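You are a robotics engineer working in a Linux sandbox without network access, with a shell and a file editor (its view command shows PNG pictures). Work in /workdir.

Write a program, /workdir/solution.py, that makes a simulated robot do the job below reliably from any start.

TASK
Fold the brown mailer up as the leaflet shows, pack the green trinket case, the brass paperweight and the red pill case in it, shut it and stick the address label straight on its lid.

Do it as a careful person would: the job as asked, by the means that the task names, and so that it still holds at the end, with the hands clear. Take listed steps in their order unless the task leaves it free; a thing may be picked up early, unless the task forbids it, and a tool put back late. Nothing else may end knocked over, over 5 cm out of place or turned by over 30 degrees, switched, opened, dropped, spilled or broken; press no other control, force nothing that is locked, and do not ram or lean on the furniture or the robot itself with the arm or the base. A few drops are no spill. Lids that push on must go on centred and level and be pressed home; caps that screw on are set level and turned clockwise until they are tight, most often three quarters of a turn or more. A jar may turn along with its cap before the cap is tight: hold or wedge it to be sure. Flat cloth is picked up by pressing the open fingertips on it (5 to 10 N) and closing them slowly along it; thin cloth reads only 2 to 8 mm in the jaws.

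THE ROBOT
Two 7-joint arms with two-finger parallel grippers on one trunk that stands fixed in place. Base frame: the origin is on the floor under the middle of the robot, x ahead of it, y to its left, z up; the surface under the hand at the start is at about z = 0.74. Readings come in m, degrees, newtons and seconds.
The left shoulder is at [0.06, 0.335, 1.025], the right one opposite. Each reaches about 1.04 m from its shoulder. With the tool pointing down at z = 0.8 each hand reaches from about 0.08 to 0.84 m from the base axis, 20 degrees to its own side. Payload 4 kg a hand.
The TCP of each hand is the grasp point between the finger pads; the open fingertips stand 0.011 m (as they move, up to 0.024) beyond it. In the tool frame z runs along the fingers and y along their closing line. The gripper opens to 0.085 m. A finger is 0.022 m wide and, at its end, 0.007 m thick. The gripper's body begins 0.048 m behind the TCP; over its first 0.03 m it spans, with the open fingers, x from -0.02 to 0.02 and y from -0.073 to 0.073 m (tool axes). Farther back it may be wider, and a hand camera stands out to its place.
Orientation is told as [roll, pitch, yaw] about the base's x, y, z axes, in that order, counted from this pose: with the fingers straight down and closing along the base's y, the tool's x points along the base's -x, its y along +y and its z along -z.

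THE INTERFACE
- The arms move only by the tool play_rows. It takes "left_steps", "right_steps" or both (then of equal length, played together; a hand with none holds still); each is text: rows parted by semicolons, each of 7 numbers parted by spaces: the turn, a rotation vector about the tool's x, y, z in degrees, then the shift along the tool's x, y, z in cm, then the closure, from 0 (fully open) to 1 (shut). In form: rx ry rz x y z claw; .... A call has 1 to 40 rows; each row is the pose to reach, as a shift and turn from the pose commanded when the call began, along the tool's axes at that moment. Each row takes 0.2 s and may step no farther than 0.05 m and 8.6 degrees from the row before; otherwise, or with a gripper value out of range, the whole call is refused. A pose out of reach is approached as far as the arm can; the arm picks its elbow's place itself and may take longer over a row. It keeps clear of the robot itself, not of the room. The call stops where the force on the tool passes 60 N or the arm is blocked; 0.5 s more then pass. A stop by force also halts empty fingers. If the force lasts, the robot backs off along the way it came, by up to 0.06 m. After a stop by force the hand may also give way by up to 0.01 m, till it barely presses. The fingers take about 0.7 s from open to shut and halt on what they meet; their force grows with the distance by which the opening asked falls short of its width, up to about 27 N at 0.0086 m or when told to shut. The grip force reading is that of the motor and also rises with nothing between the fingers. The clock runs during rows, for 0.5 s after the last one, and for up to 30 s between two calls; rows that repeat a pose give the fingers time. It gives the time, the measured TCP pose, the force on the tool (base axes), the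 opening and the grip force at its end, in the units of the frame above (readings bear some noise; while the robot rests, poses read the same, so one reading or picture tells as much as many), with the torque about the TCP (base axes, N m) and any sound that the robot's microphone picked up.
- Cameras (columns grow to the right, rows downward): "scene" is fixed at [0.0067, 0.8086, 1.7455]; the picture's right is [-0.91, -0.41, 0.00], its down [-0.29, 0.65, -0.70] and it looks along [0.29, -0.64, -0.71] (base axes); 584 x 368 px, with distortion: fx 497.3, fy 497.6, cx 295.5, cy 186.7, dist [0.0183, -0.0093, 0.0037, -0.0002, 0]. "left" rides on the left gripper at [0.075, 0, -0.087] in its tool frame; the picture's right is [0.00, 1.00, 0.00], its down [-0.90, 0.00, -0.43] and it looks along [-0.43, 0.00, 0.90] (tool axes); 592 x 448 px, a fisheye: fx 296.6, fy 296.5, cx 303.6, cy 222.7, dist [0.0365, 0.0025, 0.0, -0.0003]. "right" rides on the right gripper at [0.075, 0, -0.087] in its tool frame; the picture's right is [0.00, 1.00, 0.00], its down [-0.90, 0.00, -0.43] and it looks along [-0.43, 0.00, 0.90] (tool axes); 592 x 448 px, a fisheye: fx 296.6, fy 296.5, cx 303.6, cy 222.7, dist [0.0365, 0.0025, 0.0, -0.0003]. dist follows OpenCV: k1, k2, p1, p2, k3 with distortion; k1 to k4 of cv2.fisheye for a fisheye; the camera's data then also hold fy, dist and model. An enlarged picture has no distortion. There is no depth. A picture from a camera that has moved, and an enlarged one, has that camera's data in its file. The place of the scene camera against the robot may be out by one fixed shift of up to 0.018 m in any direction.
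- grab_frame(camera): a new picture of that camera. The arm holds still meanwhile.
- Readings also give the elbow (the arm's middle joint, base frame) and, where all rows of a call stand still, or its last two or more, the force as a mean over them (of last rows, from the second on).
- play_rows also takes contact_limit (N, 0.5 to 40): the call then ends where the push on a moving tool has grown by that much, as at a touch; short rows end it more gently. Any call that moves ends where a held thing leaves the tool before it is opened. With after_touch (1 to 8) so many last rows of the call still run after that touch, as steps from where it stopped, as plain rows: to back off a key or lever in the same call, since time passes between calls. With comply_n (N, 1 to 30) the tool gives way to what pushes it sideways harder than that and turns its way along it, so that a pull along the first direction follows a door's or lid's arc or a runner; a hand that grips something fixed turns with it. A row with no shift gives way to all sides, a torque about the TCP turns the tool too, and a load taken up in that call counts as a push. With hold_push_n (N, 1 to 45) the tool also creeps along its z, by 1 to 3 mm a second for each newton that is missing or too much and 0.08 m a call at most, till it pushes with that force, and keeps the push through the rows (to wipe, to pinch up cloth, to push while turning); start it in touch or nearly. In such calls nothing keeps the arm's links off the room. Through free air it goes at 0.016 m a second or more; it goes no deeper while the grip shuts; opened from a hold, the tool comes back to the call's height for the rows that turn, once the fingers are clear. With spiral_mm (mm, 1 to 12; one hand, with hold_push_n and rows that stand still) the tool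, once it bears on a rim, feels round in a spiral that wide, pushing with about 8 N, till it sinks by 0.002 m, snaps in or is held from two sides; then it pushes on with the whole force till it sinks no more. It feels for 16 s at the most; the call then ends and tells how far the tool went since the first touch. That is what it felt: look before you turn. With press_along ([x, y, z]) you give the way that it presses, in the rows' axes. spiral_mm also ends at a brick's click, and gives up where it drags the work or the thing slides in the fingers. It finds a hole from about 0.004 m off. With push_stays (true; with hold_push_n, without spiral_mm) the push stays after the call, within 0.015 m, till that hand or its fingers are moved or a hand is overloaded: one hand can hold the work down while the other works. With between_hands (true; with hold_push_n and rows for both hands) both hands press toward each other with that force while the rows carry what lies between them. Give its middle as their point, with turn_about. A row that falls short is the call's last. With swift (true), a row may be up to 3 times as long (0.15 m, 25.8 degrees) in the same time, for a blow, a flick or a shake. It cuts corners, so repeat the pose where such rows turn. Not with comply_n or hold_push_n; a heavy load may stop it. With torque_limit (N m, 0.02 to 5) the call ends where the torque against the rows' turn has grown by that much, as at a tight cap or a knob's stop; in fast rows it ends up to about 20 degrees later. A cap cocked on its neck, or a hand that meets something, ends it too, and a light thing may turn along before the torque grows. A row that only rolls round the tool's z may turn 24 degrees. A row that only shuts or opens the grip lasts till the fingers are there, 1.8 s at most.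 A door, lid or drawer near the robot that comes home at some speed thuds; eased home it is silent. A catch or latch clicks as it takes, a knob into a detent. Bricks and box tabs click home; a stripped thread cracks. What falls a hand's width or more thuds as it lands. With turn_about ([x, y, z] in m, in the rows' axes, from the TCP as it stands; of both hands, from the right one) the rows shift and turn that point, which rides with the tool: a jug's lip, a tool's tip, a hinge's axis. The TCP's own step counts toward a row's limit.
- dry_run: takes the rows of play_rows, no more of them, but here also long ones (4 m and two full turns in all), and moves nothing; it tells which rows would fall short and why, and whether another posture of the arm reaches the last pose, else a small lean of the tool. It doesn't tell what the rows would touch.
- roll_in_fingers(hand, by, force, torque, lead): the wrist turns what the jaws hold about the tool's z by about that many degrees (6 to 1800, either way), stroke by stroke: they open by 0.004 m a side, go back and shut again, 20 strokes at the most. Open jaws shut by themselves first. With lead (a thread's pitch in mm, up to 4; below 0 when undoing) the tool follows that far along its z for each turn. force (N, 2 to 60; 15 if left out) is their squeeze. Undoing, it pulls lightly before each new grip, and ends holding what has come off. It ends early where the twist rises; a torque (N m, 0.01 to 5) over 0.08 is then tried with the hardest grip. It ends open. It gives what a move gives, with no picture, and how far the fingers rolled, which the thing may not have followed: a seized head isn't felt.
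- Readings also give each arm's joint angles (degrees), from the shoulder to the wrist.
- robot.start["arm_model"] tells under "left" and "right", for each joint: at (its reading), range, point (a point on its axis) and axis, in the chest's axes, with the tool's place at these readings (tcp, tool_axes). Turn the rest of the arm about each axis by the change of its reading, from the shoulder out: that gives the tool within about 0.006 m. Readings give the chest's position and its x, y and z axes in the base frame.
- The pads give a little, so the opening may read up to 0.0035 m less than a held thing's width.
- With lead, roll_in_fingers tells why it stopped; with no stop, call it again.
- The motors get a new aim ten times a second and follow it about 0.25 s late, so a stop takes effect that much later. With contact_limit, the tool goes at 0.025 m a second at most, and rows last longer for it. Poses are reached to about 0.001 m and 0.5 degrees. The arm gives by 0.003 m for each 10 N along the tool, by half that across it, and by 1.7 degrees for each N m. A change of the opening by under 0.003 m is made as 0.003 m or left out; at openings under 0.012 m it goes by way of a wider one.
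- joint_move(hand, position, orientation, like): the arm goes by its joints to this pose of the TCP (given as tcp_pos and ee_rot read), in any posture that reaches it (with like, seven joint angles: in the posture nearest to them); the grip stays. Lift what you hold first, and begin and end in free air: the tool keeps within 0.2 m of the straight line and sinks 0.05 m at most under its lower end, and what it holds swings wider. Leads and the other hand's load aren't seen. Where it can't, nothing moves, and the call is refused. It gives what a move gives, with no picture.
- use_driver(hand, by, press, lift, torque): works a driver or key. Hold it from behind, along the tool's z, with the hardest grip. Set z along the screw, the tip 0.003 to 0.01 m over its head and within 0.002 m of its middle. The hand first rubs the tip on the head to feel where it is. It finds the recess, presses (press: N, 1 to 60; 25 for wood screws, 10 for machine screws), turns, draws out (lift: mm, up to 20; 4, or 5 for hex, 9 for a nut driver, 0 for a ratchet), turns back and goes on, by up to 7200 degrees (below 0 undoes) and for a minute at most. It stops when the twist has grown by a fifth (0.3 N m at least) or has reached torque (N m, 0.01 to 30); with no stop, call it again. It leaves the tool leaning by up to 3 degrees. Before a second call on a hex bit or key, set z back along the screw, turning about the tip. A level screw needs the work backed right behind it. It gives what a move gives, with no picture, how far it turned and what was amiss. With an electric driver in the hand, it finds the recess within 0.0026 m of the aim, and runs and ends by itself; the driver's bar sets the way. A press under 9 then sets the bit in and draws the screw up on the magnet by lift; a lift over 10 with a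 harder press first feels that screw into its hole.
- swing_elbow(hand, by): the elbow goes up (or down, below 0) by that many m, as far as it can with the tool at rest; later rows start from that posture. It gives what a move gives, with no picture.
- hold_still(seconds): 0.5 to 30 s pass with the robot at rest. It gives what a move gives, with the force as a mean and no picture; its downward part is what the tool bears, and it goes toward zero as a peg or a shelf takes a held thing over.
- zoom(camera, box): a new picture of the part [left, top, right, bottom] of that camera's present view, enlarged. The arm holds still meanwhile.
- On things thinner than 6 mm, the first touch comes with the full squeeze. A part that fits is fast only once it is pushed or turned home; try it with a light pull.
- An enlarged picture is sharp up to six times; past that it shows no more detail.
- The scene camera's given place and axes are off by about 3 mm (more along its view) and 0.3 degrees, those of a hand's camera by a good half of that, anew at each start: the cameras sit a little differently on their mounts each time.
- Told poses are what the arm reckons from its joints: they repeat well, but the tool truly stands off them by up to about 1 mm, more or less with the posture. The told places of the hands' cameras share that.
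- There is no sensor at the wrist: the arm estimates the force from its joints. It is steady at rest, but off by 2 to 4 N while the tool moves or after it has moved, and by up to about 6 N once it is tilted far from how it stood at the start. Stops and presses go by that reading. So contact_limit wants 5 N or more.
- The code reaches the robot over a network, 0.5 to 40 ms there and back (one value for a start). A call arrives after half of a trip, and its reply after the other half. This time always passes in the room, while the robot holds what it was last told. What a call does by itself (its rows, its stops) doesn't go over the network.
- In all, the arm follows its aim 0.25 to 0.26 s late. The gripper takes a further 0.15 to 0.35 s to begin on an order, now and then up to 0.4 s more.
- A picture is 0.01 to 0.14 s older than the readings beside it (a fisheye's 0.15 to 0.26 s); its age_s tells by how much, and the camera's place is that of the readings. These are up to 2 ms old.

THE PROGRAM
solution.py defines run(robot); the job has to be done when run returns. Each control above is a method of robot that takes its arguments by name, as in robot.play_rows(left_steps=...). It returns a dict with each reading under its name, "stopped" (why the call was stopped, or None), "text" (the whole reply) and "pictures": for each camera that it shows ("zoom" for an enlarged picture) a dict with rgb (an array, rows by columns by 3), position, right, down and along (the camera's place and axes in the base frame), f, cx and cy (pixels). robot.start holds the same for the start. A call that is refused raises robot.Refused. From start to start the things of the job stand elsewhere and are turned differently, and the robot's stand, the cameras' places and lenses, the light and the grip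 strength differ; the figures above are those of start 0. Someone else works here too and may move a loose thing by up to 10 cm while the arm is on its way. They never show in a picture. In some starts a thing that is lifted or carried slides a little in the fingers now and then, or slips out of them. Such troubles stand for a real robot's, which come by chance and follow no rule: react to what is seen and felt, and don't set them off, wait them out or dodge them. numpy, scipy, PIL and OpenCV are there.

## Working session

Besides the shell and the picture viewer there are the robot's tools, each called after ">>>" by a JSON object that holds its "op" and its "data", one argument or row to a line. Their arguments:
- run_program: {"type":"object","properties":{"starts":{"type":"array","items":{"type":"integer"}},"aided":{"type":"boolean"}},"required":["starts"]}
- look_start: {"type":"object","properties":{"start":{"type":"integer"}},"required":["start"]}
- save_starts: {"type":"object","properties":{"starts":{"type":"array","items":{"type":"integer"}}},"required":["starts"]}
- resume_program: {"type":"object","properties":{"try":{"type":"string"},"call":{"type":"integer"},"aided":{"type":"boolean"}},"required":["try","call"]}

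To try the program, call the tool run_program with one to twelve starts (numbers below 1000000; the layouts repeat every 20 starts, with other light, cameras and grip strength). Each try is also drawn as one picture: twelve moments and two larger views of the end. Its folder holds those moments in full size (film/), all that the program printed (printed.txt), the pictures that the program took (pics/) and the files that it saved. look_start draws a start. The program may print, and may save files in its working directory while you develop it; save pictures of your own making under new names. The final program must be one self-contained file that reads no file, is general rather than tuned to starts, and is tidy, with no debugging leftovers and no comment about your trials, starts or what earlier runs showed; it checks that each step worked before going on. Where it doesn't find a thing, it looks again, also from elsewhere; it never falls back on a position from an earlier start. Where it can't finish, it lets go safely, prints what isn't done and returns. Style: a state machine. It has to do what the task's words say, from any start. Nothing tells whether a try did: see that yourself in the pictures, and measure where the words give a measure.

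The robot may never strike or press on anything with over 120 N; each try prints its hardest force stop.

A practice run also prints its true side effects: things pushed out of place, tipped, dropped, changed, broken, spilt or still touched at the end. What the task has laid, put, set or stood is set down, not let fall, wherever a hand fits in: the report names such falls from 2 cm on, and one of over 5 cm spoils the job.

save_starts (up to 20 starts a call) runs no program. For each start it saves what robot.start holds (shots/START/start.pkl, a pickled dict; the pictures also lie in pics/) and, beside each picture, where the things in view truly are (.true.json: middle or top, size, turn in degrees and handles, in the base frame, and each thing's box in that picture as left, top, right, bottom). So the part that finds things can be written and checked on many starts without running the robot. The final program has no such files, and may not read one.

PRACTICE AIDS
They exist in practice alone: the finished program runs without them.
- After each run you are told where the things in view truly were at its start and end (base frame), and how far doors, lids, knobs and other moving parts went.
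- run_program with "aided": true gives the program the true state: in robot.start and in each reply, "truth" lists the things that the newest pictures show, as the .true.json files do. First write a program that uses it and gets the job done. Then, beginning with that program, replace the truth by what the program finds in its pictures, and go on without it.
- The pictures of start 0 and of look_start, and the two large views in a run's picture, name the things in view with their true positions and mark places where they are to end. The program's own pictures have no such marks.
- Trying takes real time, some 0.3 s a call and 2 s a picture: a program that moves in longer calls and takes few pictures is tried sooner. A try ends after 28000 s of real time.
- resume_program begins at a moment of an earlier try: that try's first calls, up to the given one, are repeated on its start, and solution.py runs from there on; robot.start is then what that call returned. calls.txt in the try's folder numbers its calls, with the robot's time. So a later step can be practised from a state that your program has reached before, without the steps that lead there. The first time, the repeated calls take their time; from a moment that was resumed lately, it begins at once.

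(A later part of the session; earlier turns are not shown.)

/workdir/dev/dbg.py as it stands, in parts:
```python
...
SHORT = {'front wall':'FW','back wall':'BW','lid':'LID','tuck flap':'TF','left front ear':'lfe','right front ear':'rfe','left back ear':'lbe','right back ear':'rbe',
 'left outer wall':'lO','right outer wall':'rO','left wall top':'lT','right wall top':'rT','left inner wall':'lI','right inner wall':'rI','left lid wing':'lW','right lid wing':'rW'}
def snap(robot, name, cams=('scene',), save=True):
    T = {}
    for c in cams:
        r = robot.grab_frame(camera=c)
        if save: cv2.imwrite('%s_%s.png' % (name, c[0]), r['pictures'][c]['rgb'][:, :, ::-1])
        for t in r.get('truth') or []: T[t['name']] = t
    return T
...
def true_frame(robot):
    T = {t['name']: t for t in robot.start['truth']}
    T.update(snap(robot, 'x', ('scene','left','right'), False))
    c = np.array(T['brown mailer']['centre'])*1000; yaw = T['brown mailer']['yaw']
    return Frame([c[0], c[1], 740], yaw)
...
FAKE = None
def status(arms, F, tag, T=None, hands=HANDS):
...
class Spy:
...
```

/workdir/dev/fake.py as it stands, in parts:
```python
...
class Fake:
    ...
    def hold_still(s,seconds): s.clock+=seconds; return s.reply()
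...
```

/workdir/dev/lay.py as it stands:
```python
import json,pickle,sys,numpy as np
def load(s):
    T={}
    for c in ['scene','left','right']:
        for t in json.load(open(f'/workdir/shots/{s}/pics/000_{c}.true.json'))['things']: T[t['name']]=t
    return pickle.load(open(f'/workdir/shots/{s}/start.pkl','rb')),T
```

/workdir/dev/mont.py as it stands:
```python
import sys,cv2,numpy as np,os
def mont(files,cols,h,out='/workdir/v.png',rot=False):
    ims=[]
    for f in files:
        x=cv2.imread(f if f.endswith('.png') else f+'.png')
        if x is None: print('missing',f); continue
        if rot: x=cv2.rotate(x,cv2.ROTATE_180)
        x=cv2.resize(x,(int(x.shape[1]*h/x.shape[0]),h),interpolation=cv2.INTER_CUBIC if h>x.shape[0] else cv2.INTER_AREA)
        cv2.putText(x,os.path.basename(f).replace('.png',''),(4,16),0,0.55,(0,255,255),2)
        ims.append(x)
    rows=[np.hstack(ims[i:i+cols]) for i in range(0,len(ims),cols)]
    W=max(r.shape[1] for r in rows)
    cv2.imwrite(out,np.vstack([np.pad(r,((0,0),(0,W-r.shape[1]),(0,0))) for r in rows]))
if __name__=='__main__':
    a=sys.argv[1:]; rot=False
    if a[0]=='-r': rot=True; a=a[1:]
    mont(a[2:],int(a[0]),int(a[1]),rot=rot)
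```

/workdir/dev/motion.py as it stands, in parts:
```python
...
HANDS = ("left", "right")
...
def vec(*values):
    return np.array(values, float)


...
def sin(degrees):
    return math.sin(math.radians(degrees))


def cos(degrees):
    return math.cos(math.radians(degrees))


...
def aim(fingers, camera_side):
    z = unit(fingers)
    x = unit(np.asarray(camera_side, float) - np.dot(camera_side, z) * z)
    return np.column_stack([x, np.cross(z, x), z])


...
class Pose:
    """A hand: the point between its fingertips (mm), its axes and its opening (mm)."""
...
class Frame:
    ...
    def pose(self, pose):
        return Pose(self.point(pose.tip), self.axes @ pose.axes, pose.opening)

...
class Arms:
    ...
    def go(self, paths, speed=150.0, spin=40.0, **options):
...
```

>>> {"op": "run_program", "data": {
  "starts": [15,1,6],
  "aided": true
}}

```text
start 15: the program ran to its end; ended at 34 s after 24 calls; force stops 0; side effects: order box is still touched; picture: runs/009_start15/film.png
truly, at the start (base frame, m): brown mailer middle [0.482, 0.016, 0.741], turned -90.0 degrees; green trinket case middle [0.529, -0.37, 0.748], turned -72.0 degrees; brown mailer inside top [0.486, 0.016, 0.743], turned -90.0 degrees; brass paperweight middle [0.67, -0.165, 0.748], turned -21.0 degrees; red pill case middle [0.392, -0.294, 0.749], turned -93.0 degrees; address label middle [0.564, 0.278, 0.815], turned -63.0 degrees; brown mailer right inner wall middle [0.481, -0.18, 0.741], turned to 0.0 degrees (shut 90.0, open 0.0); brown mailer left back ear middle [0.566, 0.141, 0.741], turned to 0.0 degrees (shut 90.0, open 0.0); brown mailer right wall top middle [0.481, -0.149, 0.741], turned to 0.0 degrees (shut 90.0, open 0.0); brown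 mailer left outer wall middle [0.482, 0.149, 0.741], turned to -0.0 degrees (shut 90.0, open 0.0); brown mailer left wall top middle [0.482, 0.181, 0.741], turned to 0.0 degrees (shut 90.0, open 0.0); brown mailer back wall middle [0.567, 0.016, 0.741], turned to -0.0 degrees (shut 90.0, open 0.0); brown mailer right outer wall middle [0.481, -0.116, 0.741], turned to -0.0 degrees (shut 90.0, open 0.0); brown mailer left inner wall middle [0.483, 0.213, 0.741], turned to 0.0 degrees (shut 90.0, open 0.0); brown mailer left lid wing middle [0.652, 0.129, 0.741], turned to 0.0 degrees (shut 90.0, open 0.0); brown mailer right back ear middle [0.565, -0.109, 0.741], turned to 0.0 degrees (shut 90.0, open 0.0)
truly, at the end (base frame, m): brown mailer middle [0.483, 0.016, 0.741], turned -90.0 degrees; green trinket case middle [0.529, -0.37, 0.748], turned -72.0 degrees; brown mailer inside top [0.487, 0.016, 0.743], turned -90.0 degrees; brass paperweight middle [0.67, -0.165, 0.748], turned -21.0 degrees; red pill case middle [0.392, -0.294, 0.749], turned -93.0 degrees; address label middle [0.564, 0.278, 0.815], turned -63.0 degrees; brown mailer back wall middle [0.569, 0.016, 0.742], turned to 0.1 degrees (shut 90.0, open 0.0); brown mailer front wall middle [0.398, 0.015, 0.741], turned to 0.0 degrees (shut 90.0, open 0.0); brown mailer right front ear middle [0.399, -0.109, 0.742], turned to 0.0 degrees (shut 90.0, open 0.0); brown mailer left outer wall middle [0.483, 0.148, 0.742], turned to 0.3 degrees (shut 90.0, open 0.0); brown mailer left back ear middle [0.567, 0.141, 0.742], turned to 0.0 degrees (shut 90.0, open 0.0); brown mailer lid middle [0.653, 0.016, 0.742], turned to -0.1 degrees (shut 90.0, open 0.0); brown mailer right outer wall middle [0.483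, -0.117, 0.741], turned to 0.0 degrees (shut 90.0, open 0.0); brown mailer right back ear middle [0.568, -0.109, 0.742], turned to 0.0 degrees (shut 90.0, open 0.0); brown mailer left wall top middle [0.483, 0.18, 0.742], turned to -0.0 degrees (shut 90.0, open 0.0); brown mailer left front ear middle [0.399, 0.14, 0.742], turned to 0.0 degrees (shut 90.0, open 0.0)
truly, parts that move: brown mailer right inner wall turns from 90 (shut) to 0 (open) degrees: 0 at the start, 0 to 0 on the way, 0 at the end; brown mailer left back ear turns from 90 (shut) to 0 (open) degrees: 0 at the start, 0 to 0 on the way, 0 at the end; brown mailer right wall top turns from 90 (shut) to 0 (open) degrees: 0 at the start, 0 to 0 on the way, -0 at the end; brown mailer left outer wall turns from 90 (shut) to 0 (open) degrees: -0 at the start, -0 to 0.3 on the way, 0.3 at the end; brown mailer left wall top turns from 90 (shut) to 0 (open) degrees: 0 at the start, 0 to 0 on the way, -0 at the end; brown mailer back wall turns from 90 (shut) to 0 (open) degrees: -0 at the start, -0 to 0.1 on the way, 0.1 at the end; brown mailer right outer wall turns from 90 (shut) to 0 (open) degrees: -0 at the start, -0 to -0 on the way, 0 at the end; brown mailer left inner wall turns from 90 (shut) to 0 (open) degrees: 0 at the start, 0 to 0 on the way, 0 at the end

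start 1: the program ran to its end; ended at 24 s after 23 calls; force stops 0; side effects: order box is still touched; picture: runs/009_start1/film.png
truly, at the start (base frame, m): brown mailer middle [0.406, -0.052, 0.741], turned -90.0 degrees; green trinket case middle [0.683, -0.174, 0.748], turned -156.0 degrees; brown mailer inside top [0.41, -0.052, 0.743], turned -90.0 degrees; brass paperweight middle [0.533, -0.248, 0.748], turned -153.0 degrees; red pill case middle [0.405, -0.363, 0.749], turned 32.0 degrees; address label middle [0.468, 0.31, 0.815], turned -89.0 degrees; label dispenser middle [0.543, 0.31, 0.782], turned -89.0 degrees; brown mailer left back ear middle [0.491, 0.073, 0.741], turned to 0.0 degrees (shut 90.0, open 0.0); brown mailer left inner wall middle [0.407, 0.145, 0.741], turned to 0.0 degrees (shut 90.0, open 0.0); brown mailer left lid wing middle [0.577, 0.06, 0.741], turned to 0.0 degrees (shut 90.0, open 0.0); brown mailer left wall top middle [0.407, 0.113, 0.741], turned to 0.0 degrees (shut 90.0, open 0.0); brown mailer right inner wall middle [0.404, -0.248, 0.741], turned to 0.0 degrees (shut 90.0, open 0.0); brown mailer right wall top middle [0.405, -0.216, 0.741], turned to 0.0 degrees (shut 90.0, open 0.0); brown mailer left outer wall middle [0.407, 0.081, 0.741], turned to -0.0 degrees (shut 90.0, open 0.0); brown mailer right back ear middle [0.489, -0.177, 0.741], turned to 0.0 degrees (shut 90.0, open 0.0); brown mailer right outer wall middle [0.405, -0.184, 0.741], turned to -0.0 degrees (shut 90.0, open 0.0)
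truly, at the end (base frame, m): brown mailer middle [0.406, -0.05, 0.741], turned -90.0 degrees; green trinket case middle [0.683, -0.174, 0.748], turned -156.0 degrees; brown mailer inside top [0.41, -0.05, 0.743], turned -90.0 degrees; brass paperweight middle [0.533, -0.248, 0.748], turned -153.0 degrees; red pill case middle [0.406, -0.294, 0.749], turned 32.0 degrees; address label middle [0.468, 0.31, 0.815], turned -89.0 degrees; brown mailer right wall top middle [0.405, -0.194, 0.788], turned to 4.5 degrees (shut 90.0, open 0.0); brown mailer right inner wall middle [0.405, -0.202, 0.819], turned to 24.4 degrees (shut 90.0, open 0.0); brown mailer right outer wall middle [0.405, -0.173, 0.764], turned to 49.0 degrees (shut 90.0, open 0.0); brown mailer front wall middle [0.321, -0.05, 0.742], turned to 0.4 degrees (shut 90.0, open 0.0); brown mailer back wall middle [0.492, -0.051, 0.742], turned to 0.0 degrees (shut 90.0, open 0.0); brown mailer right front ear middle [0.321, -0.174, 0.742], turned to 0.0 degrees (shut 90.0, open 0.0); brown mailer right back ear middle [0.49, -0.175, 0.742], turned to 0.0 degrees (shut 90.0, open 0.0); brown mailer left outer wall middle [0.407, 0.082, 0.742], turned to 0.3 degrees (shut 90.0, open 0.0); brown mailer left back ear middle [0.491, 0.074, 0.742], turned to 0.1 degrees (shut 90.0, open 0.0); brown mailer left front ear middle [0.323, 0.075, 0.742], turned to 0.0 degrees (shut 90.0, open 0.0)
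truly, parts that move: brown mailer left back ear turns from 90 (shut) to 0 (open) degrees: 0 at the start, 0 to 0.1 on the way, 0.1 at the end; brown mailer left inner wall turns from 90 (shut) to 0 (open) degrees: 0 at the start, 0 to 0 on the way, 0 at the end; brown mailer left lid wing turns from 90 (shut) to 0 (open) degrees: 0 at the start, 0 to 0 on the way, 0 at the end; brown mailer left wall top turns from 90 (shut) to 0 (open) degrees: 0 at the start, 0 to 0 on the way, 0 at the end; brown mailer right inner wall turns from 90 (shut) to 0 (open) degrees: 0 at the start, 0 to 55.2 on the way, 24.4 at the end; brown mailer right wall top turns from 90 (shut) to 0 (open) degrees: 0 at the start, 0 to 17.3 on the way, 4.5 at the end; brown mailer left outer wall turns from 90 (shut) to 0 (open) degrees: -0 at the start, -0 to 0.3 on the way, 0.3 at the end; brown mailer right back ear turns from 90 (shut) to 0 (open) degrees: 0 at the start, 0 to 0 on the way, 0 at the end

start 6: the program ran to its end; ended at 32 s after 24 calls; force stops 0; side effects: order box is still touched; picture: runs/009_start6/film.png
truly, at the start (base frame, m): brown mailer middle [0.388, 0.025, 0.741], turned -86.0 degrees; green trinket case middle [0.677, -0.188, 0.748], turned -4.0 degrees; brown mailer inside top [0.392, 0.025, 0.743], turned -86.0 degrees; brass paperweight middle [0.372, -0.3, 0.748], turned 105.0 degrees; red pill case middle [0.564, -0.233, 0.749], turned -105.0 degrees; address label middle [0.563, 0.235, 0.815], turned -112.0 degrees; label dispenser middle [0.632, 0.208, 0.782], turned -112.0 degrees; brown mailer left lid wing middle [0.55, 0.15, 0.741], turned to 0.0 degrees (shut 90.0, open 0.0); brown mailer left back ear middle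 [0.463, 0.156, 0.741], turned to 0.0 degrees (shut 90.0, open 0.0); brown mailer lid middle [0.557, 0.037, 0.741], turned to -0.0 degrees (shut 90.0, open 0.0); brown mailer back wall middle [0.473, 0.031, 0.741], turned to -0.0 degrees (shut 90.0, open 0.0); brown mailer left outer wall middle [0.378, 0.157, 0.741], turned to -0.0 degrees (shut 90.0, open 0.0); brown mailer left wall top middle [0.376, 0.189, 0.741], turned to 0.0 degrees (shut 90.0, open 0.0); brown mailer tuck flap middle [0.637, 0.043, 0.741], turned to -0.0 degrees (shut 90.0, open 0.0); brown mailer left inner wall middle [0.374, 0.221, 0.741], turned to 0.0 degrees (shut 90.0, open 0.0); brown mailer left front ear middle [0.295, 0.143, 0.741], turned to -0.0 degrees (shut 90.0, open 0.0)
truly, at the end (base frame, m): brown mailer middle [0.388, 0.025, 0.741], turned -86.0 degrees; green trinket case middle [0.677, -0.188, 0.748], turned -4.0 degrees; brown mailer inside top [0.392, 0.025, 0.743], turned -86.0 degrees; brass paperweight middle [0.372, -0.3, 0.748], turned 105.0 degrees; red pill case middle [0.564, -0.233, 0.749], turned -105.0 degrees; address label middle [0.563, 0.235, 0.815], turned -112.0 degrees; brown mailer back wall middle [0.474, 0.031, 0.741], turned to 0.0 degrees (shut 90.0, open 0.0); brown mailer front wall middle [0.303, 0.018, 0.741], turned to 0.0 degrees (shut 90.0, open 0.0); brown mailer right outer wall middle [0.399, -0.107, 0.741], turned to 0.0 degrees (shut 90.0, open 0.0); brown mailer left outer wall middle [0.378, 0.157, 0.742], turned to 0.0 degrees (shut 90.0, open 0.0); brown mailer right front ear middle [0.314, -0.106, 0.742], turned to 0.0 degrees (shut 90.0, open 0.0); brown mailer left back ear middle [0.463, 0.156, 0.742], turned to 0.0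 degrees (shut 90.0, open 0.0); brown mailer right wall top middle [0.401, -0.14, 0.742], turned to -0.0 degrees (shut 90.0, open 0.0); brown mailer right back ear middle [0.482, -0.093, 0.742], turned to 0.0 degrees (shut 90.0, open 0.0); brown mailer lid middle [0.557, 0.038, 0.742], turned to -0.0 degrees (shut 90.0, open 0.0); brown mailer left wall top middle [0.376, 0.189, 0.742], turned to -0.0 degrees (shut 90.0, open 0.0)
truly, parts that move: brown mailer left lid wing turns from 90 (shut) to 0 (open) degrees: 0 at the start, 0 to 0 on the way, 0 at the end; brown mailer left back ear turns from 90 (shut) to 0 (open) degrees: 0 at the start, 0 to 0 on the way, 0 at the end; brown mailer lid turns from 90 (shut) to 0 (open) degrees: -0 at the start, -0 to -0 on the way, -0 at the end; brown mailer back wall turns from 90 (shut) to 0 (open) degrees: -0 at the start, -0 to -0 on the way, 0 at the end; brown mailer left outer wall turns from 90 (shut) to 0 (open) degrees: -0 at the start, -0 to -0 on the way, 0 at the end; brown mailer left wall top turns from 90 (shut) to 0 (open) degrees: 0 at the start, 0 to 0 on the way, -0 at the end; brown mailer tuck flap turns from 90 (shut) to 0 (open) degrees: -0 at the start, -0 to -0 on the way, -0 at the end; brown mailer left inner wall turns from 90 (shut) to 0 (open) degrees: 0 at the start, 0 to 0 on the way, 0 at the end
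```

```bash
cd /workdir; for s in 15 1 6; do cat runs/009_start$s/log.txt | cut -c1-200 | head -$([ $s = 1 ] && echo 30 || echo 5); done; python3 dev/mont.py 3 368 runs/009_start1/{l70,low,in2,f90,end}_s runs/009_start15/l62_s
```

```text
#4 a t=3 L[0.3 22.2 99.6] e[0.3 0.2 -0.4] F[-0.4 -0.7 -0.2] w39.4 R[31.6 -133.2 99.6] e[-0.4 -0.2 -0.4] F[0.8 -1. 1.5]  |482,16,741 y-90 t0
#6 dn t=6 L[0. 22.5 9.3] e[0. 0.5 13.3] F[-4.3 -4.9 27.3] w41.1 R[32.1 -125.8 -0.1] e[0.1 -5.8 0.7] F[-1.8 -7.4 4.8]  |482,16,741 y-90 t0
#7 l20 t=8 R[32. -117.3 17.3] e[0. -0.4 0.1] F[-1.7 0.4 1.5]  |483,16,741 y-90 t0
#9 l62 t=9 R[32.4 -92.9 46.3] e[0.4 -0.5 0.3] F[-2.7 1.4 2.3]  |483,16,741 y-90 t0
#10 rel t=11 R[32.1 -136.6 46.8] e[0.1 -0.6 0.8] F[-2. 0.2 0.7]  |483,16,741 y-90 t0
#4 a t=4 L[0.4 0.2 99.9] e[0.4 0.2 -0.1] F[-1.1 -1.4 1. ] w79.2 R[239.2 -0.4 100.4] e[0.2 -0.4 0.4] F[0.5 -0.5 0.8]  |406,-52,741 y-90 t0
#6 dn t=7 L[1.3 0.3 8.4] e[1.3 0.3 12.4] F[-1.9 -2.8 25.4] w83.2 R[229.7 -0.6 -0. ] e[2.7 -0.6 0.8] F[5.4 -1.1 2.2]  |406,-52,741 y-90 t0
#7 l40 t=9 R[217.9 -0.6 34.8] e[3.5 -0.6 0.9] F[8.4 0.6 4.2] rT=17 rI=19 |406,-52,741 y-90 t0
#9 l70 t=11 R[194.7 -0.2 52.8] e[3.2 -0.2 2.8] F[5.1 -0.3 8.7] rT=12 rI=55 |406,-52,741 y-90 t0
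#10 rel t=12 R[241.9 -1. 50.4] e[-0.1 -1. 0.4] F[-2.3 -1.6 1.6] rT=3 rI=24 |406,-52,741 y-90 t0
#12 low t=14 R[235.2 -0. 10.6] e[0.2 -0. 2.6] F[1.1 1.1 9.1] rT=3 rI=24 |406,-52,741 y-90 t0
#13 in t=16 R[172.6 0.9 10.4] e[2.6 0.9 2.4] F[5.4 1.9 6.6] rO=12 rT=12 rI=43 |406,-52,741 y-90 t0
#15 in2 t=17 R[138.1 -0.6 29.8] e[0.1 -0.6 -0.2] F[0.9 3.1 -0.4] rO=52 rT=4 rI=25 |406,-50,741 y-90 t0
#16 f70 t=18 R[125.4 -1.2 42.4] e[-0. -1.2 0.2] F[-0. -1.2 -1.4] rO=70 rT=4 rI=24 |406,-50,741 y-90 t0
#17 rel t=19 R[159.9 -0.5 15. ] e[-0.1 -0.5 0. ] F[-0.7 2.3 2.6] rO=35 rT=4 rI=24 |406,-50,741 y-90 t0
#19 f90 t=20 R[110.3 -0.4 44.9] e[0.3 -0.4 -0.1] F[0.4 1.4 -2. ] rO=85 rT=4 rI=24 |406,-50,741 y-90 t0
#20 rel t=21 R[159.4 0. 14.7] e[-0.6 0. -0.3] F[-1.9 0. 2.7] rO=39 rT=4 rI=24 |406,-50,741 y-90 t0
#21 f110 t=23 R[94.3 -0.6 42.9] e[-0.3 -0.6 0.6] F[1.8 1.7 2.4] rO=104 rT=4 rI=24 |406,-50,741 y-90 t0
#22 rel t=24 R[160.1 -0.8 15.3] e[0.1 -0.8 0.3] F[-2.3 1.3 3.1] rO=49 rT=4 rI=24 |406,-50,741 y-90 t0
#23 end t=24 R[160.1 -0.8 15.3] e[0.1 -0.8 0.3] F[-2.3 1.3 3.1] rO=49 rT=4 rI=24 |406,-50,741 y-90 t0
#4 a t=4 L[-0.2 21.7 100.2] e[-0.2 -0.3 0.2] F[-0.5 -1.3 -2.8] w40.5 R[32.3 -132.8 100.1] e[0.3 0.2 0.1] F[-0.3 -0.2 -1.7]  |388,25,741 y-86 t0
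#6 dn t=7 L[0.9 21.5 9.4] e[0.9 -0.5 13.4] F[-4.1 -3.4 28.1] w40.5 R[32.1 -125.4 -0.6] e[0.1 -5.4 0.2] F[-0.8 -8.6 -0.5]  |388,25,741 y-86 t0
#7 l20 t=8 R[31.9 -117.1 16.8] e[-0.1 -0.3 -0.4] F[-0. -0.3 -0.1]  |388,25,741 y-86 t0
#9 l62 t=10 R[32.2 -91.9 46.7] e[0.2 0.5 0.7] F[-2.1 -0.1 1.6]  |388,25,741 y-86 t0
#10 slide t=12 R[32.2 -97.6 30. ] e[0.2 -0.6 -0. ] F[-0.3 0.7 2.4]  |388,25,741 y-86 t0
```

View /workdir/v.png

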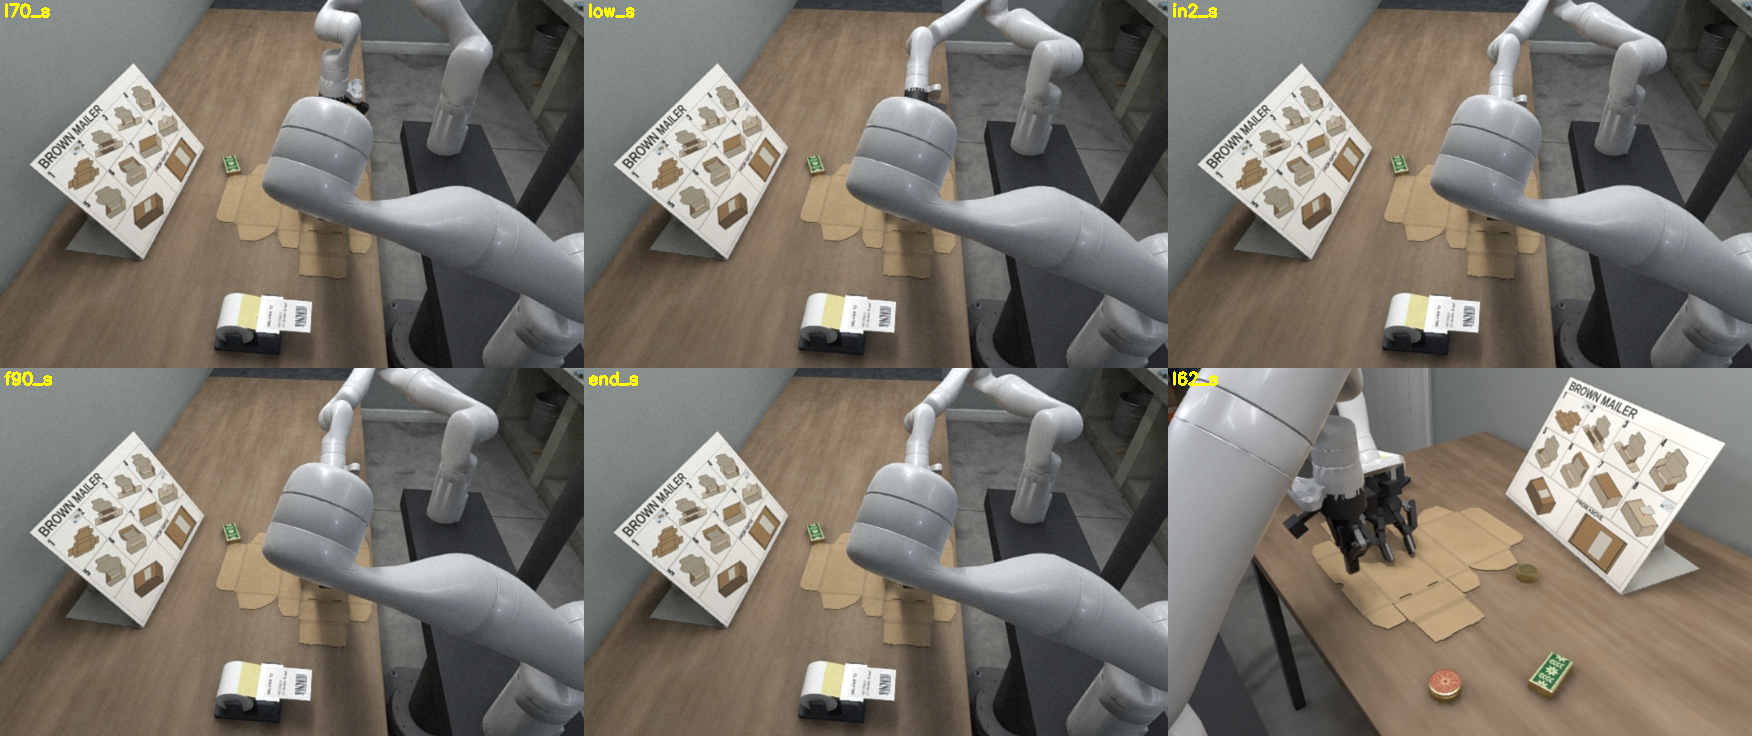

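```bash
cd /workdir
python3 - <<'E'
s=open('/workdir/dev/dbg.py').read()
s+='''
def want(robot, arms, parts):
    T = {t['name']: t for t in arms.reading.get('truth') or []}
    if FAKE: return T
    for c in ('scene', 'right', 'left'):
        if all(any(SHORT.get(n[13:]) == p for n in T) for p in parts): break
        T.update(snap(robot, 'x', (c,), False))
    return T
'''
open('/workdir/dev/dbg.py','w').write(s)
E
cat > dev/e1.py <<'E'

def run(robot):
    robot = Spy(robot)
    A = Arms(robot); F = true_frame(robot); P = lambda *a: F.pose(Pose(*a))
    def st(tag, pic=False, hands=('right',), parts=('FW',)):
        if pic: snap(robot, tag, ('scene','right'))
        status(A, F, tag, want(robot, A, parts), hands)
    def wait(s): A.reading = robot.hold_still(seconds=s)
    exp = {482:'lift', 406:'side', 332:'law'}[round(F.origin[0])]
    hold = aim(vec(sin(40),0,-cos(40)), X)
    down = aim(-Z, -Y)
    if exp == 'law':
        hp, w = vec(0,45,0), 40
        u = 32
        f = lambda v, z: P(vec(u, v-11, z), down if v < -80 else aim(vec(-sin(20),0,-cos(20)), -Y), 0)
        arc = lambda r, a: f(-56.5-r*cos(a), r*sin(a)-7)
        A.go({'left': P(hp+Z*100, hold, w), 'right': f(-122, 100)}, speed=200)
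        A.go({'left': P(hp+Z*12, hold, w), 'right': f(-122, 5)}, speed=200)
        A.go({'left': P(hp-Z*4, hold, w), 'right': [f(-120, -7), f(-120, -7), f(-108, -7)]}, speed=30); st('dn', False, HANDS)
        A.go({'right': [arc(51.5, a) for a in (5,10,15,20)]}, speed=40); st('l20')
        A.go({'right': [arc(52, a) for a in (30,40,50,62)]}, speed=60); st('l62')
        A.go({'right': [f(-125, 46)]}, speed=60); st('rel')
        A.go({'right': [f(-122, 6), f(-95, 16), f(-75, 35), f(-58,35)]}, speed=80); st('f90')
        A.go({'right': f(-115, 20)}, speed=100); st('rel')
        A.go({'right': f(-58, 35)}, speed=100); wait(10); st('f90w')
        A.go({'right': f(-115, 20)}, speed=100); st('rel')
        A.go({'right': [f(-58,35), f(-38, 35)]}, speed=100); st('f120')
        A.go({'right': f(-115, 30)}, speed=100); st('rel')
        A.go({'right': [f(-38, 35), f(-20,25)]}, speed=100); st('f145')
        A.go({'right': [f(-38, 35), f(-110, 35)]}, speed=100); st('rel')
        A.go({'right': [f(-38, 35), f(-20,25), f(-12,10)]}, speed=100); st('f165', True)
        A.go({'right': [f(-12,0)]}, speed=30); st('f180')
        A.go({'right': [f(-20,25), f(-38, 35), f(-100, 35)]}, speed=100); st('rel')
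        wait(8); st('wait', True)
        A.go({'right': [f(-100, 90), f(-20,90), f(-20,45)]}, speed=150); st('over')
        for v in (-70,-90):
            A.go({'right': [f(v+22, 35)]}, speed=60); st('back%d'%v)
            A.go({'right': [f(-20, 45)]}, speed=100); st('rel')
    if exp == 'lift':
        hp, w = vec(0,22,0), 40
        A.go({'left': P(hp+Z*100, hold, w), 'right': P(vec(30,-130,100), down, 0)}, speed=200)
        A.go({'left': P(hp+Z*12, hold, w)}, speed=200)
        A.go({'left': P(hp-Z*5, hold, w)}, speed=30)
        for name, axes, half, bite, speed, dz in (('x8f', down, 11, 8, 100, -1.5), ('y6s', aim(-Z,-X), 7, 6, 30, -1.5), ('y9f', aim(-Z,-X), 7, 9, 100, -1.5)):
            f = lambda v, z: P(vec(25, v-half, z), axes, 0)
            arc = lambda a: f(-56.5-(58-bite)*cos(a), (58-bite)*sin(a)+dz)
            A.go({'right': [f(-122, 25), f(-121,5)]}, speed=200)
            A.go({'right': [f(-120, dz), f(-120, dz), arc(0)]}, speed=30); st(name)
            for a in (5, 10, 20):
                A.go({'right': [arc(a)]}, speed=speed); st('l%d'%a)
            A.go({'right': [f(-125,18)]}, speed=100); st('rel')
            A.go({'right': [f(-125,40), f(-95,40), f(-95,1)]}, speed=150)
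    if exp == 'side':
        hp, w = vec(115,0,0), 80
        f = lambda u, z: P(vec(u+7, 0, z), down if u>190 else aim(vec(-sin(30),0,-cos(30)), -Y), 0)
        arc = lambda r, a: f(166+r*cos(a), r*sin(a)-0.8)
        hold = aim(vec(sin(50),0,-cos(50)), X)
        A.go({'left': P(hp+Z*100, hold, w), 'right': f(232, 100)}, speed=200)
        A.go({'left': P(hp+Z*12, hold, w), 'right': f(232, 5)}, speed=200)
        A.go({'left': P(hp-Z*2, hold, w), 'right': [f(230, -0.8), f(230, -0.8), f(220, -0.8)]}, speed=30)
        A.go({'right': [arc(54, a) for a in (4,10,20,30,40,50,60,70)]}, speed=50); st('l70', parts=('rI','rT'))
        wait(10); st('w', parts=('rI','rT'))
        A.go({'right': [f(235, 50)]}, speed=80); st('rel', parts=('rI','rT'))
        A.go({'right': [f(235, 6), f(205,14), f(185,30), f(165,40)]}, speed=80); st('f90', parts=('rI','rT'))
        A.go({'right': [f(230, 30)]}, speed=100); st('rel', parts=('rI','rT'))
        A.go({'right': [f(165,40), f(145,35)]}, speed=100); st('f120', parts=('rI','rT'))
        A.go({'right': [f(165,40), f(220, 30)]}, speed=100); st('rel', parts=('rI','rT'))
E
cat dev/motion.py dev/dbg.py dev/e1.py > solution.py; python3 dev/fake.py 15 1 3
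```

```text
15 t=28 [tab:l=2] x8f+[tab:l=2] l5+[tab:l=2] l10+[tab:l=2] l20+[tab:l=2] rel+[tab:l=2] y6s+[tab:l=2] y9f+[tab:l=2]
1 t=27 [tab:l=1] w+[tab:l=1] rel+[tab:l=1] f90+[tab:l=1] f120+[tab:l=1]
3 t=51 
```

>>> {"op": "run_program", "data": {
  "starts": [3,15,1],
  "aided": true
}}

```text
start 3: the program ran to its end; ended at 55 s after 31 calls; force stops 0; side effects: order box is still touched; order box back is still touched; picture: runs/010_start3/film.png
truly, at the start (base frame, m): brown mailer middle [0.332, 0.047, 0.741], turned -92.0 degrees; green trinket case middle [0.315, -0.329, 0.748], turned -136.0 degrees; brown mailer inside top [0.336, 0.047, 0.743], turned -92.0 degrees; brass paperweight middle [0.491, -0.197, 0.748], turned -27.0 degrees; red pill case middle [0.426, -0.308, 0.749], turned 145.0 degrees; address label middle [0.465, 0.299, 0.815], turned -53.0 degrees; brown mailer lid middle [0.502, 0.04, 0.741], turned to -0.0 degrees (shut 90.0, open 0.0); brown mailer tuck flap middle [0.582, 0.036, 0.741], turned to -0.0 degrees (shut 90.0, open 0.0); brown mailer left lid wing middle [0.507, 0.153, 0.741], turned to 0.0 degrees (shut 90.0, open 0.0); brown mailer back wall middle [0.418, 0.043, 0.741], turned to -0.0 degrees (shut 90.0, open 0.0); brown mailer left back ear middle [0.422, 0.168, 0.741], turned to 0.0 degrees (shut 90.0, open 0.0); brown mailer right lid wing middle [0.498, -0.073, 0.741], turned to 0.0 degrees (shut 90.0, open 0.0); mailer leaflet middle [0.811, 0.137, 0.873], turned -97.0 degrees; brown mailer right back ear middle [0.411, -0.081, 0.741], turned to 0.0 degrees (shut 90.0, open 0.0); brown mailer left outer wall middle [0.338, 0.18, 0.741], turned to -0.0 degrees (shut 90.0, open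 0.0); label dispenser middle [0.524, 0.344, 0.782], turned -53.0 degrees
truly, at the end (base frame, m): brown mailer middle [0.329, 0.047, 0.741], turned -93.0 degrees; green trinket case middle [0.315, -0.329, 0.748], turned -136.0 degrees; brown mailer inside top [0.333, 0.047, 0.743], turned -93.0 degrees; brass paperweight middle [0.491, -0.197, 0.748], turned -27.0 degrees; red pill case middle [0.426, -0.308, 0.749], turned 145.0 degrees; address label middle [0.465, 0.299, 0.815], turned -53.0 degrees; brown mailer back wall middle [0.414, 0.042, 0.741], turned to 0.0 degrees (shut 90.0, open 0.0); brown mailer front wall middle [0.261, 0.051, 0.768], turned to 67.4 degrees (shut 90.0, open 0.0); brown mailer right front ear middle [0.249, -0.073, 0.765], turned to -13.1 degrees (shut 90.0, open 0.0); brown mailer right outer wall middle [0.321, -0.085, 0.742], turned to 0.4 degrees (shut 90.0, open 0.0); brown mailer left back ear middle [0.42, 0.167, 0.742], turned to 0.1 degrees (shut 90.0, open 0.0); brown mailer lid middle [0.498, 0.038, 0.742], turned to -0.0 degrees (shut 90.0, open 0.0); brown mailer left outer wall middle [0.336, 0.18, 0.742], turned to 0.6 degrees (shut 90.0, open 0.0); brown mailer right wall top middle [0.319, -0.117, 0.742], turned to -0.0 degrees (shut 90.0, open 0.0); brown mailer right back ear middle [0.405, -0.082, 0.742], turned to 0.1 degrees (shut 90.0, open 0.0); brown mailer left wall top middle [0.338, 0.212, 0.742], turned to -0.0 degrees (shut 90.0, open 0.0)
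truly, parts that move: brown mailer lid turns from 90 (shut) to 0 (open) degrees: -0 at the start, -0 to -0 on the way, -0 at the end; brown mailer tuck flap turns from 90 (shut) to 0 (open) degrees: -0 at the start, -0 to -0 on the way, -0 at the end; brown mailer left lid wing turns from 90 (shut) to 0 (open) degrees: 0 at the start, 0 to 0 on the way, 0 at the end; brown mailer back wall turns from 90 (shut) to 0 (open) degrees: -0 at the start, -0 to 0.7 on the way, 0 at the end; brown mailer left back ear turns from 90 (shut) to 0 (open) degrees: 0 at the start, 0 to 0.1 on the way, 0.1 at the end; brown mailer right lid wing turns from 90 (shut) to 0 (open) degrees: 0 at the start, 0 to 0 on the way, 0 at the end; brown mailer right back ear turns from 90 (shut) to 0 (open) degrees: 0 at the start, 0 to 0.1 on the way, 0.1 at the end; brown mailer left outer wall turns from 90 (shut) to 0 (open) degrees: -0 at the start, -0 to 0.6 on the way, 0.6 at the end

start 15: the program ran to its end; ended at 29 s after 27 calls; force stops 0; side effects: order box is still touched; order box front is still touched; picture: runs/010_start15/film.png
truly, at the start (base frame, m): brown mailer middle [0.482, 0.016, 0.741], turned -90.0 degrees; green trinket case middle [0.529, -0.37, 0.748], turned -72.0 degrees; brown mailer inside top [0.486, 0.016, 0.743], turned -90.0 degrees; brass paperweight middle [0.67, -0.165, 0.748], turned -21.0 degrees; red pill case middle [0.392, -0.294, 0.749], turned -93.0 degrees; address label middle [0.564, 0.278, 0.815], turned -63.0 degrees; brown mailer right inner wall middle [0.481, -0.18, 0.741], turned to 0.0 degrees (shut 90.0, open 0.0); brown mailer left back ear middle [0.566, 0.141, 0.741], turned to 0.0 degrees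 (shut 90.0, open 0.0); brown mailer right wall top middle [0.481, -0.149, 0.741], turned to 0.0 degrees (shut 90.0, open 0.0); brown mailer left outer wall middle [0.482, 0.149, 0.741], turned to -0.0 degrees (shut 90.0, open 0.0); brown mailer left wall top middle [0.482, 0.181, 0.741], turned to 0.0 degrees (shut 90.0, open 0.0); brown mailer back wall middle [0.567, 0.016, 0.741], turned to -0.0 degrees (shut 90.0, open 0.0); brown mailer right outer wall middle [0.481, -0.116, 0.741], turned to -0.0 degrees (shut 90.0, open 0.0); brown mailer left inner wall middle [0.483, 0.213, 0.741], turned to 0.0 degrees (shut 90.0, open 0.0); brown mailer left lid wing middle [0.652, 0.129, 0.741], turned to 0.0 degrees (shut 90.0, open 0.0); brown mailer right back ear middle [0.565, -0.109, 0.741], turned to 0.0 degrees (shut 90.0, open 0.0)
truly, at the end (base frame, m): brown mailer middle [0.485, 0.015, 0.741], turned -90.0 degrees; green trinket case middle [0.529, -0.37, 0.748], turned -72.0 degrees; brown mailer inside top [0.489, 0.015, 0.743], turned -90.0 degrees; brass paperweight middle [0.67, -0.165, 0.748], turned -21.0 degrees; red pill case middle [0.392, -0.294, 0.749], turned -93.0 degrees; address label middle [0.564, 0.278, 0.815], turned -63.0 degrees; brown mailer front wall middle [0.4, 0.015, 0.741], turned to 0.0 degrees (shut 90.0, open 0.0); brown mailer back wall middle [0.571, 0.016, 0.742], turned to 0.1 degrees (shut 90.0, open 0.0); brown mailer right front ear middle [0.401, -0.11, 0.742], turned to 0.0 degrees (shut 90.0, open 0.0); brown mailer left outer wall middle [0.485, 0.148, 0.742], turned to 0.2 degrees (shut 90.0, open 0.0); brown mailer left back ear middle [0.569, 0.141, 0.742], turned to 0.0 degrees (shut 90.0, open 0.0); brown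 mailer right outer wall middle [0.486, -0.117, 0.742], turned to 0.0 degrees (shut 90.0, open 0.0); brown mailer lid middle [0.655, 0.016, 0.742], turned to 0.0 degrees (shut 90.0, open 0.0); brown mailer left front ear middle [0.4, 0.14, 0.742], turned to 0.0 degrees (shut 90.0, open 0.0); brown mailer left wall top middle [0.484, 0.18, 0.742], turned to -0.0 degrees (shut 90.0, open 0.0); brown mailer right back ear middle [0.57, -0.109, 0.742], turned to 0.0 degrees (shut 90.0, open 0.0)
truly, parts that move: brown mailer right inner wall turns from 90 (shut) to 0 (open) degrees: 0 at the start, 0 to 0 on the way, 0 at the end; brown mailer left back ear turns from 90 (shut) to 0 (open) degrees: 0 at the start, 0 to 0 on the way, 0 at the end; brown mailer right wall top turns from 90 (shut) to 0 (open) degrees: 0 at the start, 0 to 0 on the way, 0 at the end; brown mailer left outer wall turns from 90 (shut) to 0 (open) degrees: -0 at the start, -0 to 0.3 on the way, 0.2 at the end; brown mailer left wall top turns from 90 (shut) to 0 (open) degrees: 0 at the start, 0 to 0 on the way, -0 at the end; brown mailer back wall turns from 90 (shut) to 0 (open) degrees: -0 at the start, -0 to 0.1 on the way, 0.1 at the end; brown mailer right outer wall turns from 90 (shut) to 0 (open) degrees: -0 at the start, -0 to -0 on the way, 0 at the end; brown mailer left inner wall turns from 90 (shut) to 0 (open) degrees: 0 at the start, 0 to 0 on the way, 0 at the end

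start 1: the program ran to its end; ended at 30 s after 13 calls; force stops 0; side effects: order box right side is still touched; picture: runs/010_start1/film.png
truly, at the start (base frame, m): brown mailer middle [0.406, -0.052, 0.741], turned -90.0 degrees; green trinket case middle [0.683, -0.174, 0.748], turned -156.0 degrees; brown mailer inside top [0.41, -0.052, 0.743], turned -90.0 degrees; brass paperweight middle [0.533, -0.248, 0.748], turned -153.0 degrees; red pill case middle [0.405, -0.363, 0.749], turned 32.0 degrees; address label middle [0.468, 0.31, 0.815], turned -89.0 degrees; label dispenser middle [0.543, 0.31, 0.782], turned -89.0 degrees; brown mailer left back ear middle [0.491, 0.073, 0.741], turned to 0.0 degrees (shut 90.0, open 0.0); brown mailer left inner wall middle [0.407, 0.145, 0.741], turned to 0.0 degrees (shut 90.0, open 0.0); brown mailer left lid wing middle [0.577, 0.06, 0.741], turned to 0.0 degrees (shut 90.0, open 0.0); brown mailer left wall top middle [0.407, 0.113, 0.741], turned to 0.0 degrees (shut 90.0, open 0.0); brown mailer right inner wall middle [0.404, -0.248, 0.741], turned to 0.0 degrees (shut 90.0, open 0.0); brown mailer right wall top middle [0.405, -0.216, 0.741], turned to 0.0 degrees (shut 90.0, open 0.0); brown mailer left outer wall middle [0.407, 0.081, 0.741], turned to -0.0 degrees (shut 90.0, open 0.0); brown mailer right back ear middle [0.489, -0.177, 0.741], turned to 0.0 degrees (shut 90.0, open 0.0); brown mailer right outer wall middle [0.405, -0.184, 0.741], turned to -0.0 degrees (shut 90.0, open 0.0)
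truly, at the end (base frame, m): brown mailer middle [0.406, -0.052, 0.742], turned -90.0 degrees; green trinket case middle [0.683, -0.174, 0.748], turned -156.0 degrees; brown mailer inside top [0.41, -0.052, 0.743], turned -90.0 degrees; brass paperweight middle [0.533, -0.248, 0.748], turned -153.0 degrees; red pill case middle [0.405, -0.363, 0.749], turned 32.0 degrees; address label middle [0.468, 0.31, 0.815], turned -89.0 degrees; brown mailer right outer wall middle [0.405, -0.184, 0.741], turned to 0.1 degrees (shut 90.0, open 0.0); brown mailer right inner wall middle [0.405, -0.235, 0.767], turned to 49.3 degrees (shut 90.0, open 0.0); brown mailer right wall top middle [0.405, -0.216, 0.742], turned to 8.3 degrees (shut 90.0, open 0.0); brown mailer right back ear middle [0.489, -0.177, 0.742], turned to 0.1 degrees (shut 90.0, open 0.0); brown mailer right front ear middle [0.321, -0.176, 0.742], turned to 0.1 degrees (shut 90.0, open 0.0); brown mailer back wall middle [0.492, -0.052, 0.742], turned to 0.0 degrees (shut 90.0, open 0.0); brown mailer front wall middle [0.321, -0.051, 0.742], turned to 0.0 degrees (shut 90.0, open 0.0); brown mailer right lid wing middle [0.575, -0.166, 0.742], turned to 0.1 degrees (shut 90.0, open 0.0); brown mailer lid middle [0.575, -0.053, 0.742], turned to -0.0 degrees (shut 90.0, open 0.0); brown mailer left outer wall middle [0.407, 0.081, 0.742], turned to -0.0 degrees (shut 90.0, open 0.0)
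truly, parts that move: brown mailer left back ear turns from 90 (shut) to 0 (open) degrees: 0 at the start, 0 to 0 on the way, 0 at the end; brown mailer left inner wall turns from 90 (shut) to 0 (open) degrees: 0 at the start, 0 to 0 on the way, 0 at the end; brown mailer left lid wing turns from 90 (shut) to 0 (open) degrees: 0 at the start, 0 to 0 on the way, 0 at the end; brown mailer left wall top turns from 90 (shut) to 0 (open) degrees: 0 at the start, 0 to 0 on the way, 0 at the end; brown mailer right inner wall turns from 90 (shut) to 0 (open) degrees: 0 at the start, 0 to 101.7 on the way, 49.3 at the end; brown mailer right wall top turns from 90 (shut) to 0 (open) degrees: 0 at the start, 0 to 22.5 on the way, 8.3 at the end; brown mailer left outer wall turns from 90 (shut) to 0 (open) degrees: -0 at the start, -0 to -0 on the way, -0 at the end; brown mailer right back ear turns from 90 (shut) to 0 (open) degrees: 0 at the start, 0 to 0.1 on the way, 0.1 at the end
```

```bash
cd /workdir; for s in 3 15 1; do cat runs/010_start$s/log.txt | cut -c1-200; done
```

```text
#6 dn t=7 L[1.6 43.9 9.1] e[1.6 -1.1 13.1] F[-3.5 1.7 32.5] w39.8 R[32.1 -125.1 -6.6] e[0.1 -6.1 0.4] F[0.5 -8.8 2. ]  |333,47,741 y-92 t0
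#7 l20 t=8 R[33.1 -122.6 8.9] e[1.1 -6.7 -1.7] F[1.8 -9.9 -4.1] FW=15 |333,47,742 y-92 t0
#8 l62 t=10 R[31.2 -95.2 40. ] e[-0.8 -3.3 1.1] F[-0.7 -5.3 3.1] FW=61 |333,47,741 y-92 t0
#9 rel t=11 R[32.3 -135.6 46.4] e[0.3 0.4 0.4] F[1.4 1.7 0.7] FW=27 |333,47,741 y-92 t0
#10 f90 t=14 R[31.7 -70.8 35. ] e[-0.3 -1.8 0. ] F[-1.6 -3. -1.3] FW=87 |333,47,741 y-92 t0
#11 rel t=15 R[32. -125.7 20.4] e[0. 0.3 0.4] F[-0.4 1. 2.3] FW=42 |333,47,741 y-92 t0
#13 f90w t=27 R[31.8 -70.9 34.5] e[-0.2 -1.9 -0.5] F[-3.2 -5.2 -0.4] FW=87 |333,47,741 y-92 t0
#14 rel t=28 R[32. -124.9 20.3] e[-0. 1.1 0.3] F[-0.8 1.7 0.1] FW=50 |333,47,741 y-92 t0
#15 f120 t=30 R[32.1 -53. 34.5] e[0.1 -4. -0.5] F[1.4 -5.9 2.5] FW=114 |333,47,741 y-92 t0
#16 rel t=31 R[31.8 -125.7 30.7] e[-0.2 0.3 0.7] F[-1.2 2.1 1.6] FW=56 |333,47,741 y-92 t0
#17 f145 t=33 R[31.9 -39.4 26.6] e[-0.1 -8.4 1.6] F[-1. -11.5 7.7] FW=139 lfe=-6 rfe=-6 |333,47,741 y-92 t0
#18 rel t=34 R[32.3 -120.2 34.9] e[0.3 0.8 -0.1] F[-0.6 0.8 1.5] FW=70 lfe=-1 rfe=-1 |333,47,741 y-92 t0
#21 f165 t=36 R[31.7 -35. 21.8] e[-0.3 -12. 11.8] F[6.2 -18.4 33.8] FW=148 lfe=-28 rfe=-28 |333,47,741 y-92 t0
#22 f180 t=37 R[31.4 -30.7 13.6] e[-0.6 -7.7 13.6] F[8.3 -14.3 42.1] FW=162 lfe=-79 rfe=-79 |334,47,741 y-92 t0
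#23 rel t=40 R[31.7 -110.5 35.3] e[-0.3 0.5 0.3] F[-1.5 -0.1 1. ] FW=83 lfe=-38 rfe=-38 |334,47,741 y-92 t0
#26 wait t=48 R[31.7 -110.8 35.6] e[-0.3 0.2 0.6] F[-1.6 0.5 1.5] FW=83 lfe=-38 rfe=-38 |334,47,741 y-92 t0
#27 over t=50 R[31.5 -30.3 45.4] e[-0.5 0.7 0.4] F[-0.9 0.2 1.1] FW=83 lfe=-38 rfe=-38 |334,47,741 y-92 t0
#28 back-70 t=51 R[31.8 -51.1 38.8] e[-0.2 7.9 3.8] F[1. 10.3 7. ] FW=77 BW=1 rfe=-37 |333,47,742 y-92 t1
#29 rel t=52 R[31.6 -31.2 45.4] e[-0.4 -0.2 0.4] F[0.3 -0.9 1.3] FW=81 rfe=-37 |333,47,741 y-92 t0
#30 back-90 t=54 R[31.3 -78.1 36.2] e[-0.7 0.9 1.2] F[-2.2 0.9 2.7] FW=49 rfe=-6 lO=1 |329,47,741 y-93 t0
#31 rel t=55 R[32. -30.3 45.5] e[0. 0.7 0.5] F[-1.5 0.2 2.4] FW=67 rfe=-13 lO=1 |329,47,741 y-93 t0
#8 x8f t=8 R[25.2 -124. -0.1] e[0.2 -6.5 1.4] F[1.6 -10.8 6.2]  |484,16,741 y-90 t0
#9 l5 t=9 R[25.5 -123.8 1.3] e[0.5 -6.5 -1.6] F[1.3 -9. 0.5] FW=2 |484,16,741 y-90 t0
#10 l10 t=10 R[25.6 -123. 5.7] e[0.6 -6.3 -1.5] F[0.1 -8.9 -0.8] FW=6 |484,16,741 y-90 t0
#11 l20 t=11 R[25.1 -115.1 15. ] e[0.1 -0.6 -0.6] F[-1.2 -0.3 -0.5]  |485,16,741 y-90 t0
#12 rel t=12 R[25.2 -136.4 18.6] e[0.2 -0.4 0.6] F[-2.1 0.7 -0.1]  |485,16,741 y-90 t0
#15 y6s t=18 R[24.6 -117.8 -0.3] e[-0.4 -2.3 1.2] F[-3.3 -1.8 4.1]  |485,16,741 y-90 t0
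#16 l5 t=18 R[24.9 -117.6 1.8] e[-0.1 -2.3 -1.3] F[-4. -0.8 0.1] FW=2 |485,16,741 y-90 t0
#17 l10 t=19 R[25.1 -114.8 7.9] e[0.1 -0.1 0.3] F[-1.8 1.5 0.6] FW=1 |485,16,741 y-90 t0
#18 l20 t=20 R[24.6 -112.8 16.9] e[-0.4 -0.4 0.6] F[-2. 2.3 0.4] FW=1 |485,16,741 y-90 t0
#19 rel t=21 R[25.4 -131.7 18.3] e[0.4 0.3 0.3] F[-1.7 2. 1.7] FW=1 |485,16,741 y-90 t0
#22 y9f t=24 R[24.4 -117.4 -0.4] e[-0.6 -4.9 1.1] F[-2.6 -5.7 5.1]  |485,16,741 y-90 t0
#23 l5 t=25 R[24.5 -117.2 1.4] e[-0.5 -4.9 -1.4] F[-3.5 -4.9 0.5] FW=2 |485,16,741 y-90 t0
#24 l10 t=26 R[24.7 -116.6 5.4] e[-0.3 -4.8 -1.6] F[-1.4 -4.5 -0.2] FW=5 |485,16,741 y-90 t0
#25 l20 t=27 R[25.3 -115.1 12.7] e[0.3 -5.5 -2.6] F[-2. -5.3 -1.4] FW=12 |485,15,741 y-90 t0
#26 rel t=28 R[25.3 -132.4 18.4] e[0.3 -0.4 0.4] F[-0.6 0.7 -0.3]  |485,15,741 y-90 t0
#7 l70 t=9 R[192.1 -0.6 50. ] e[0.6 -0.6 0.1] F[1.6 -0.3 1.9] rT=19 rI=51 |406,-52,742 y-90 t0
#8 w t=20 R[192. -0.5 49.9] e[0.5 -0.5 -0.1] F[1. 2.6 1.7] rT=19 rI=51 |406,-52,742 y-90 t0
#9 rel t=21 R[242.7 0. 50.5] e[0.7 0. 0.5] F[-1.6 -1.9 1.9] rT=6 rI=26 |406,-52,742 y-90 t0
#10 f90 t=24 R[172.6 -0.6 40.3] e[0.6 -0.6 0.3] F[0.5 -0.1 -0.8] rO=6 rT=22 rI=64 |406,-52,741 y-90 t0
#11 rel t=26 R[237.7 -0.3 29.6] e[0.7 -0.3 -0.4] F[-2. -0.6 2.6] rT=8 rI=30 |406,-52,742 y-90 t0
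#12 f120 t=28 R[152.5 -0.6 34.6] e[0.5 -0.6 -0.4] F[2. 1.2 -0.4] rT=20 rI=102 |406,-52,742 y-90 t0
#13 rel t=30 R[227. -0.3 29.7] e[0. -0.3 -0.3] F[-0.5 0.5 0.4] rT=8 rI=49 |406,-52,742 y-90 t0
```

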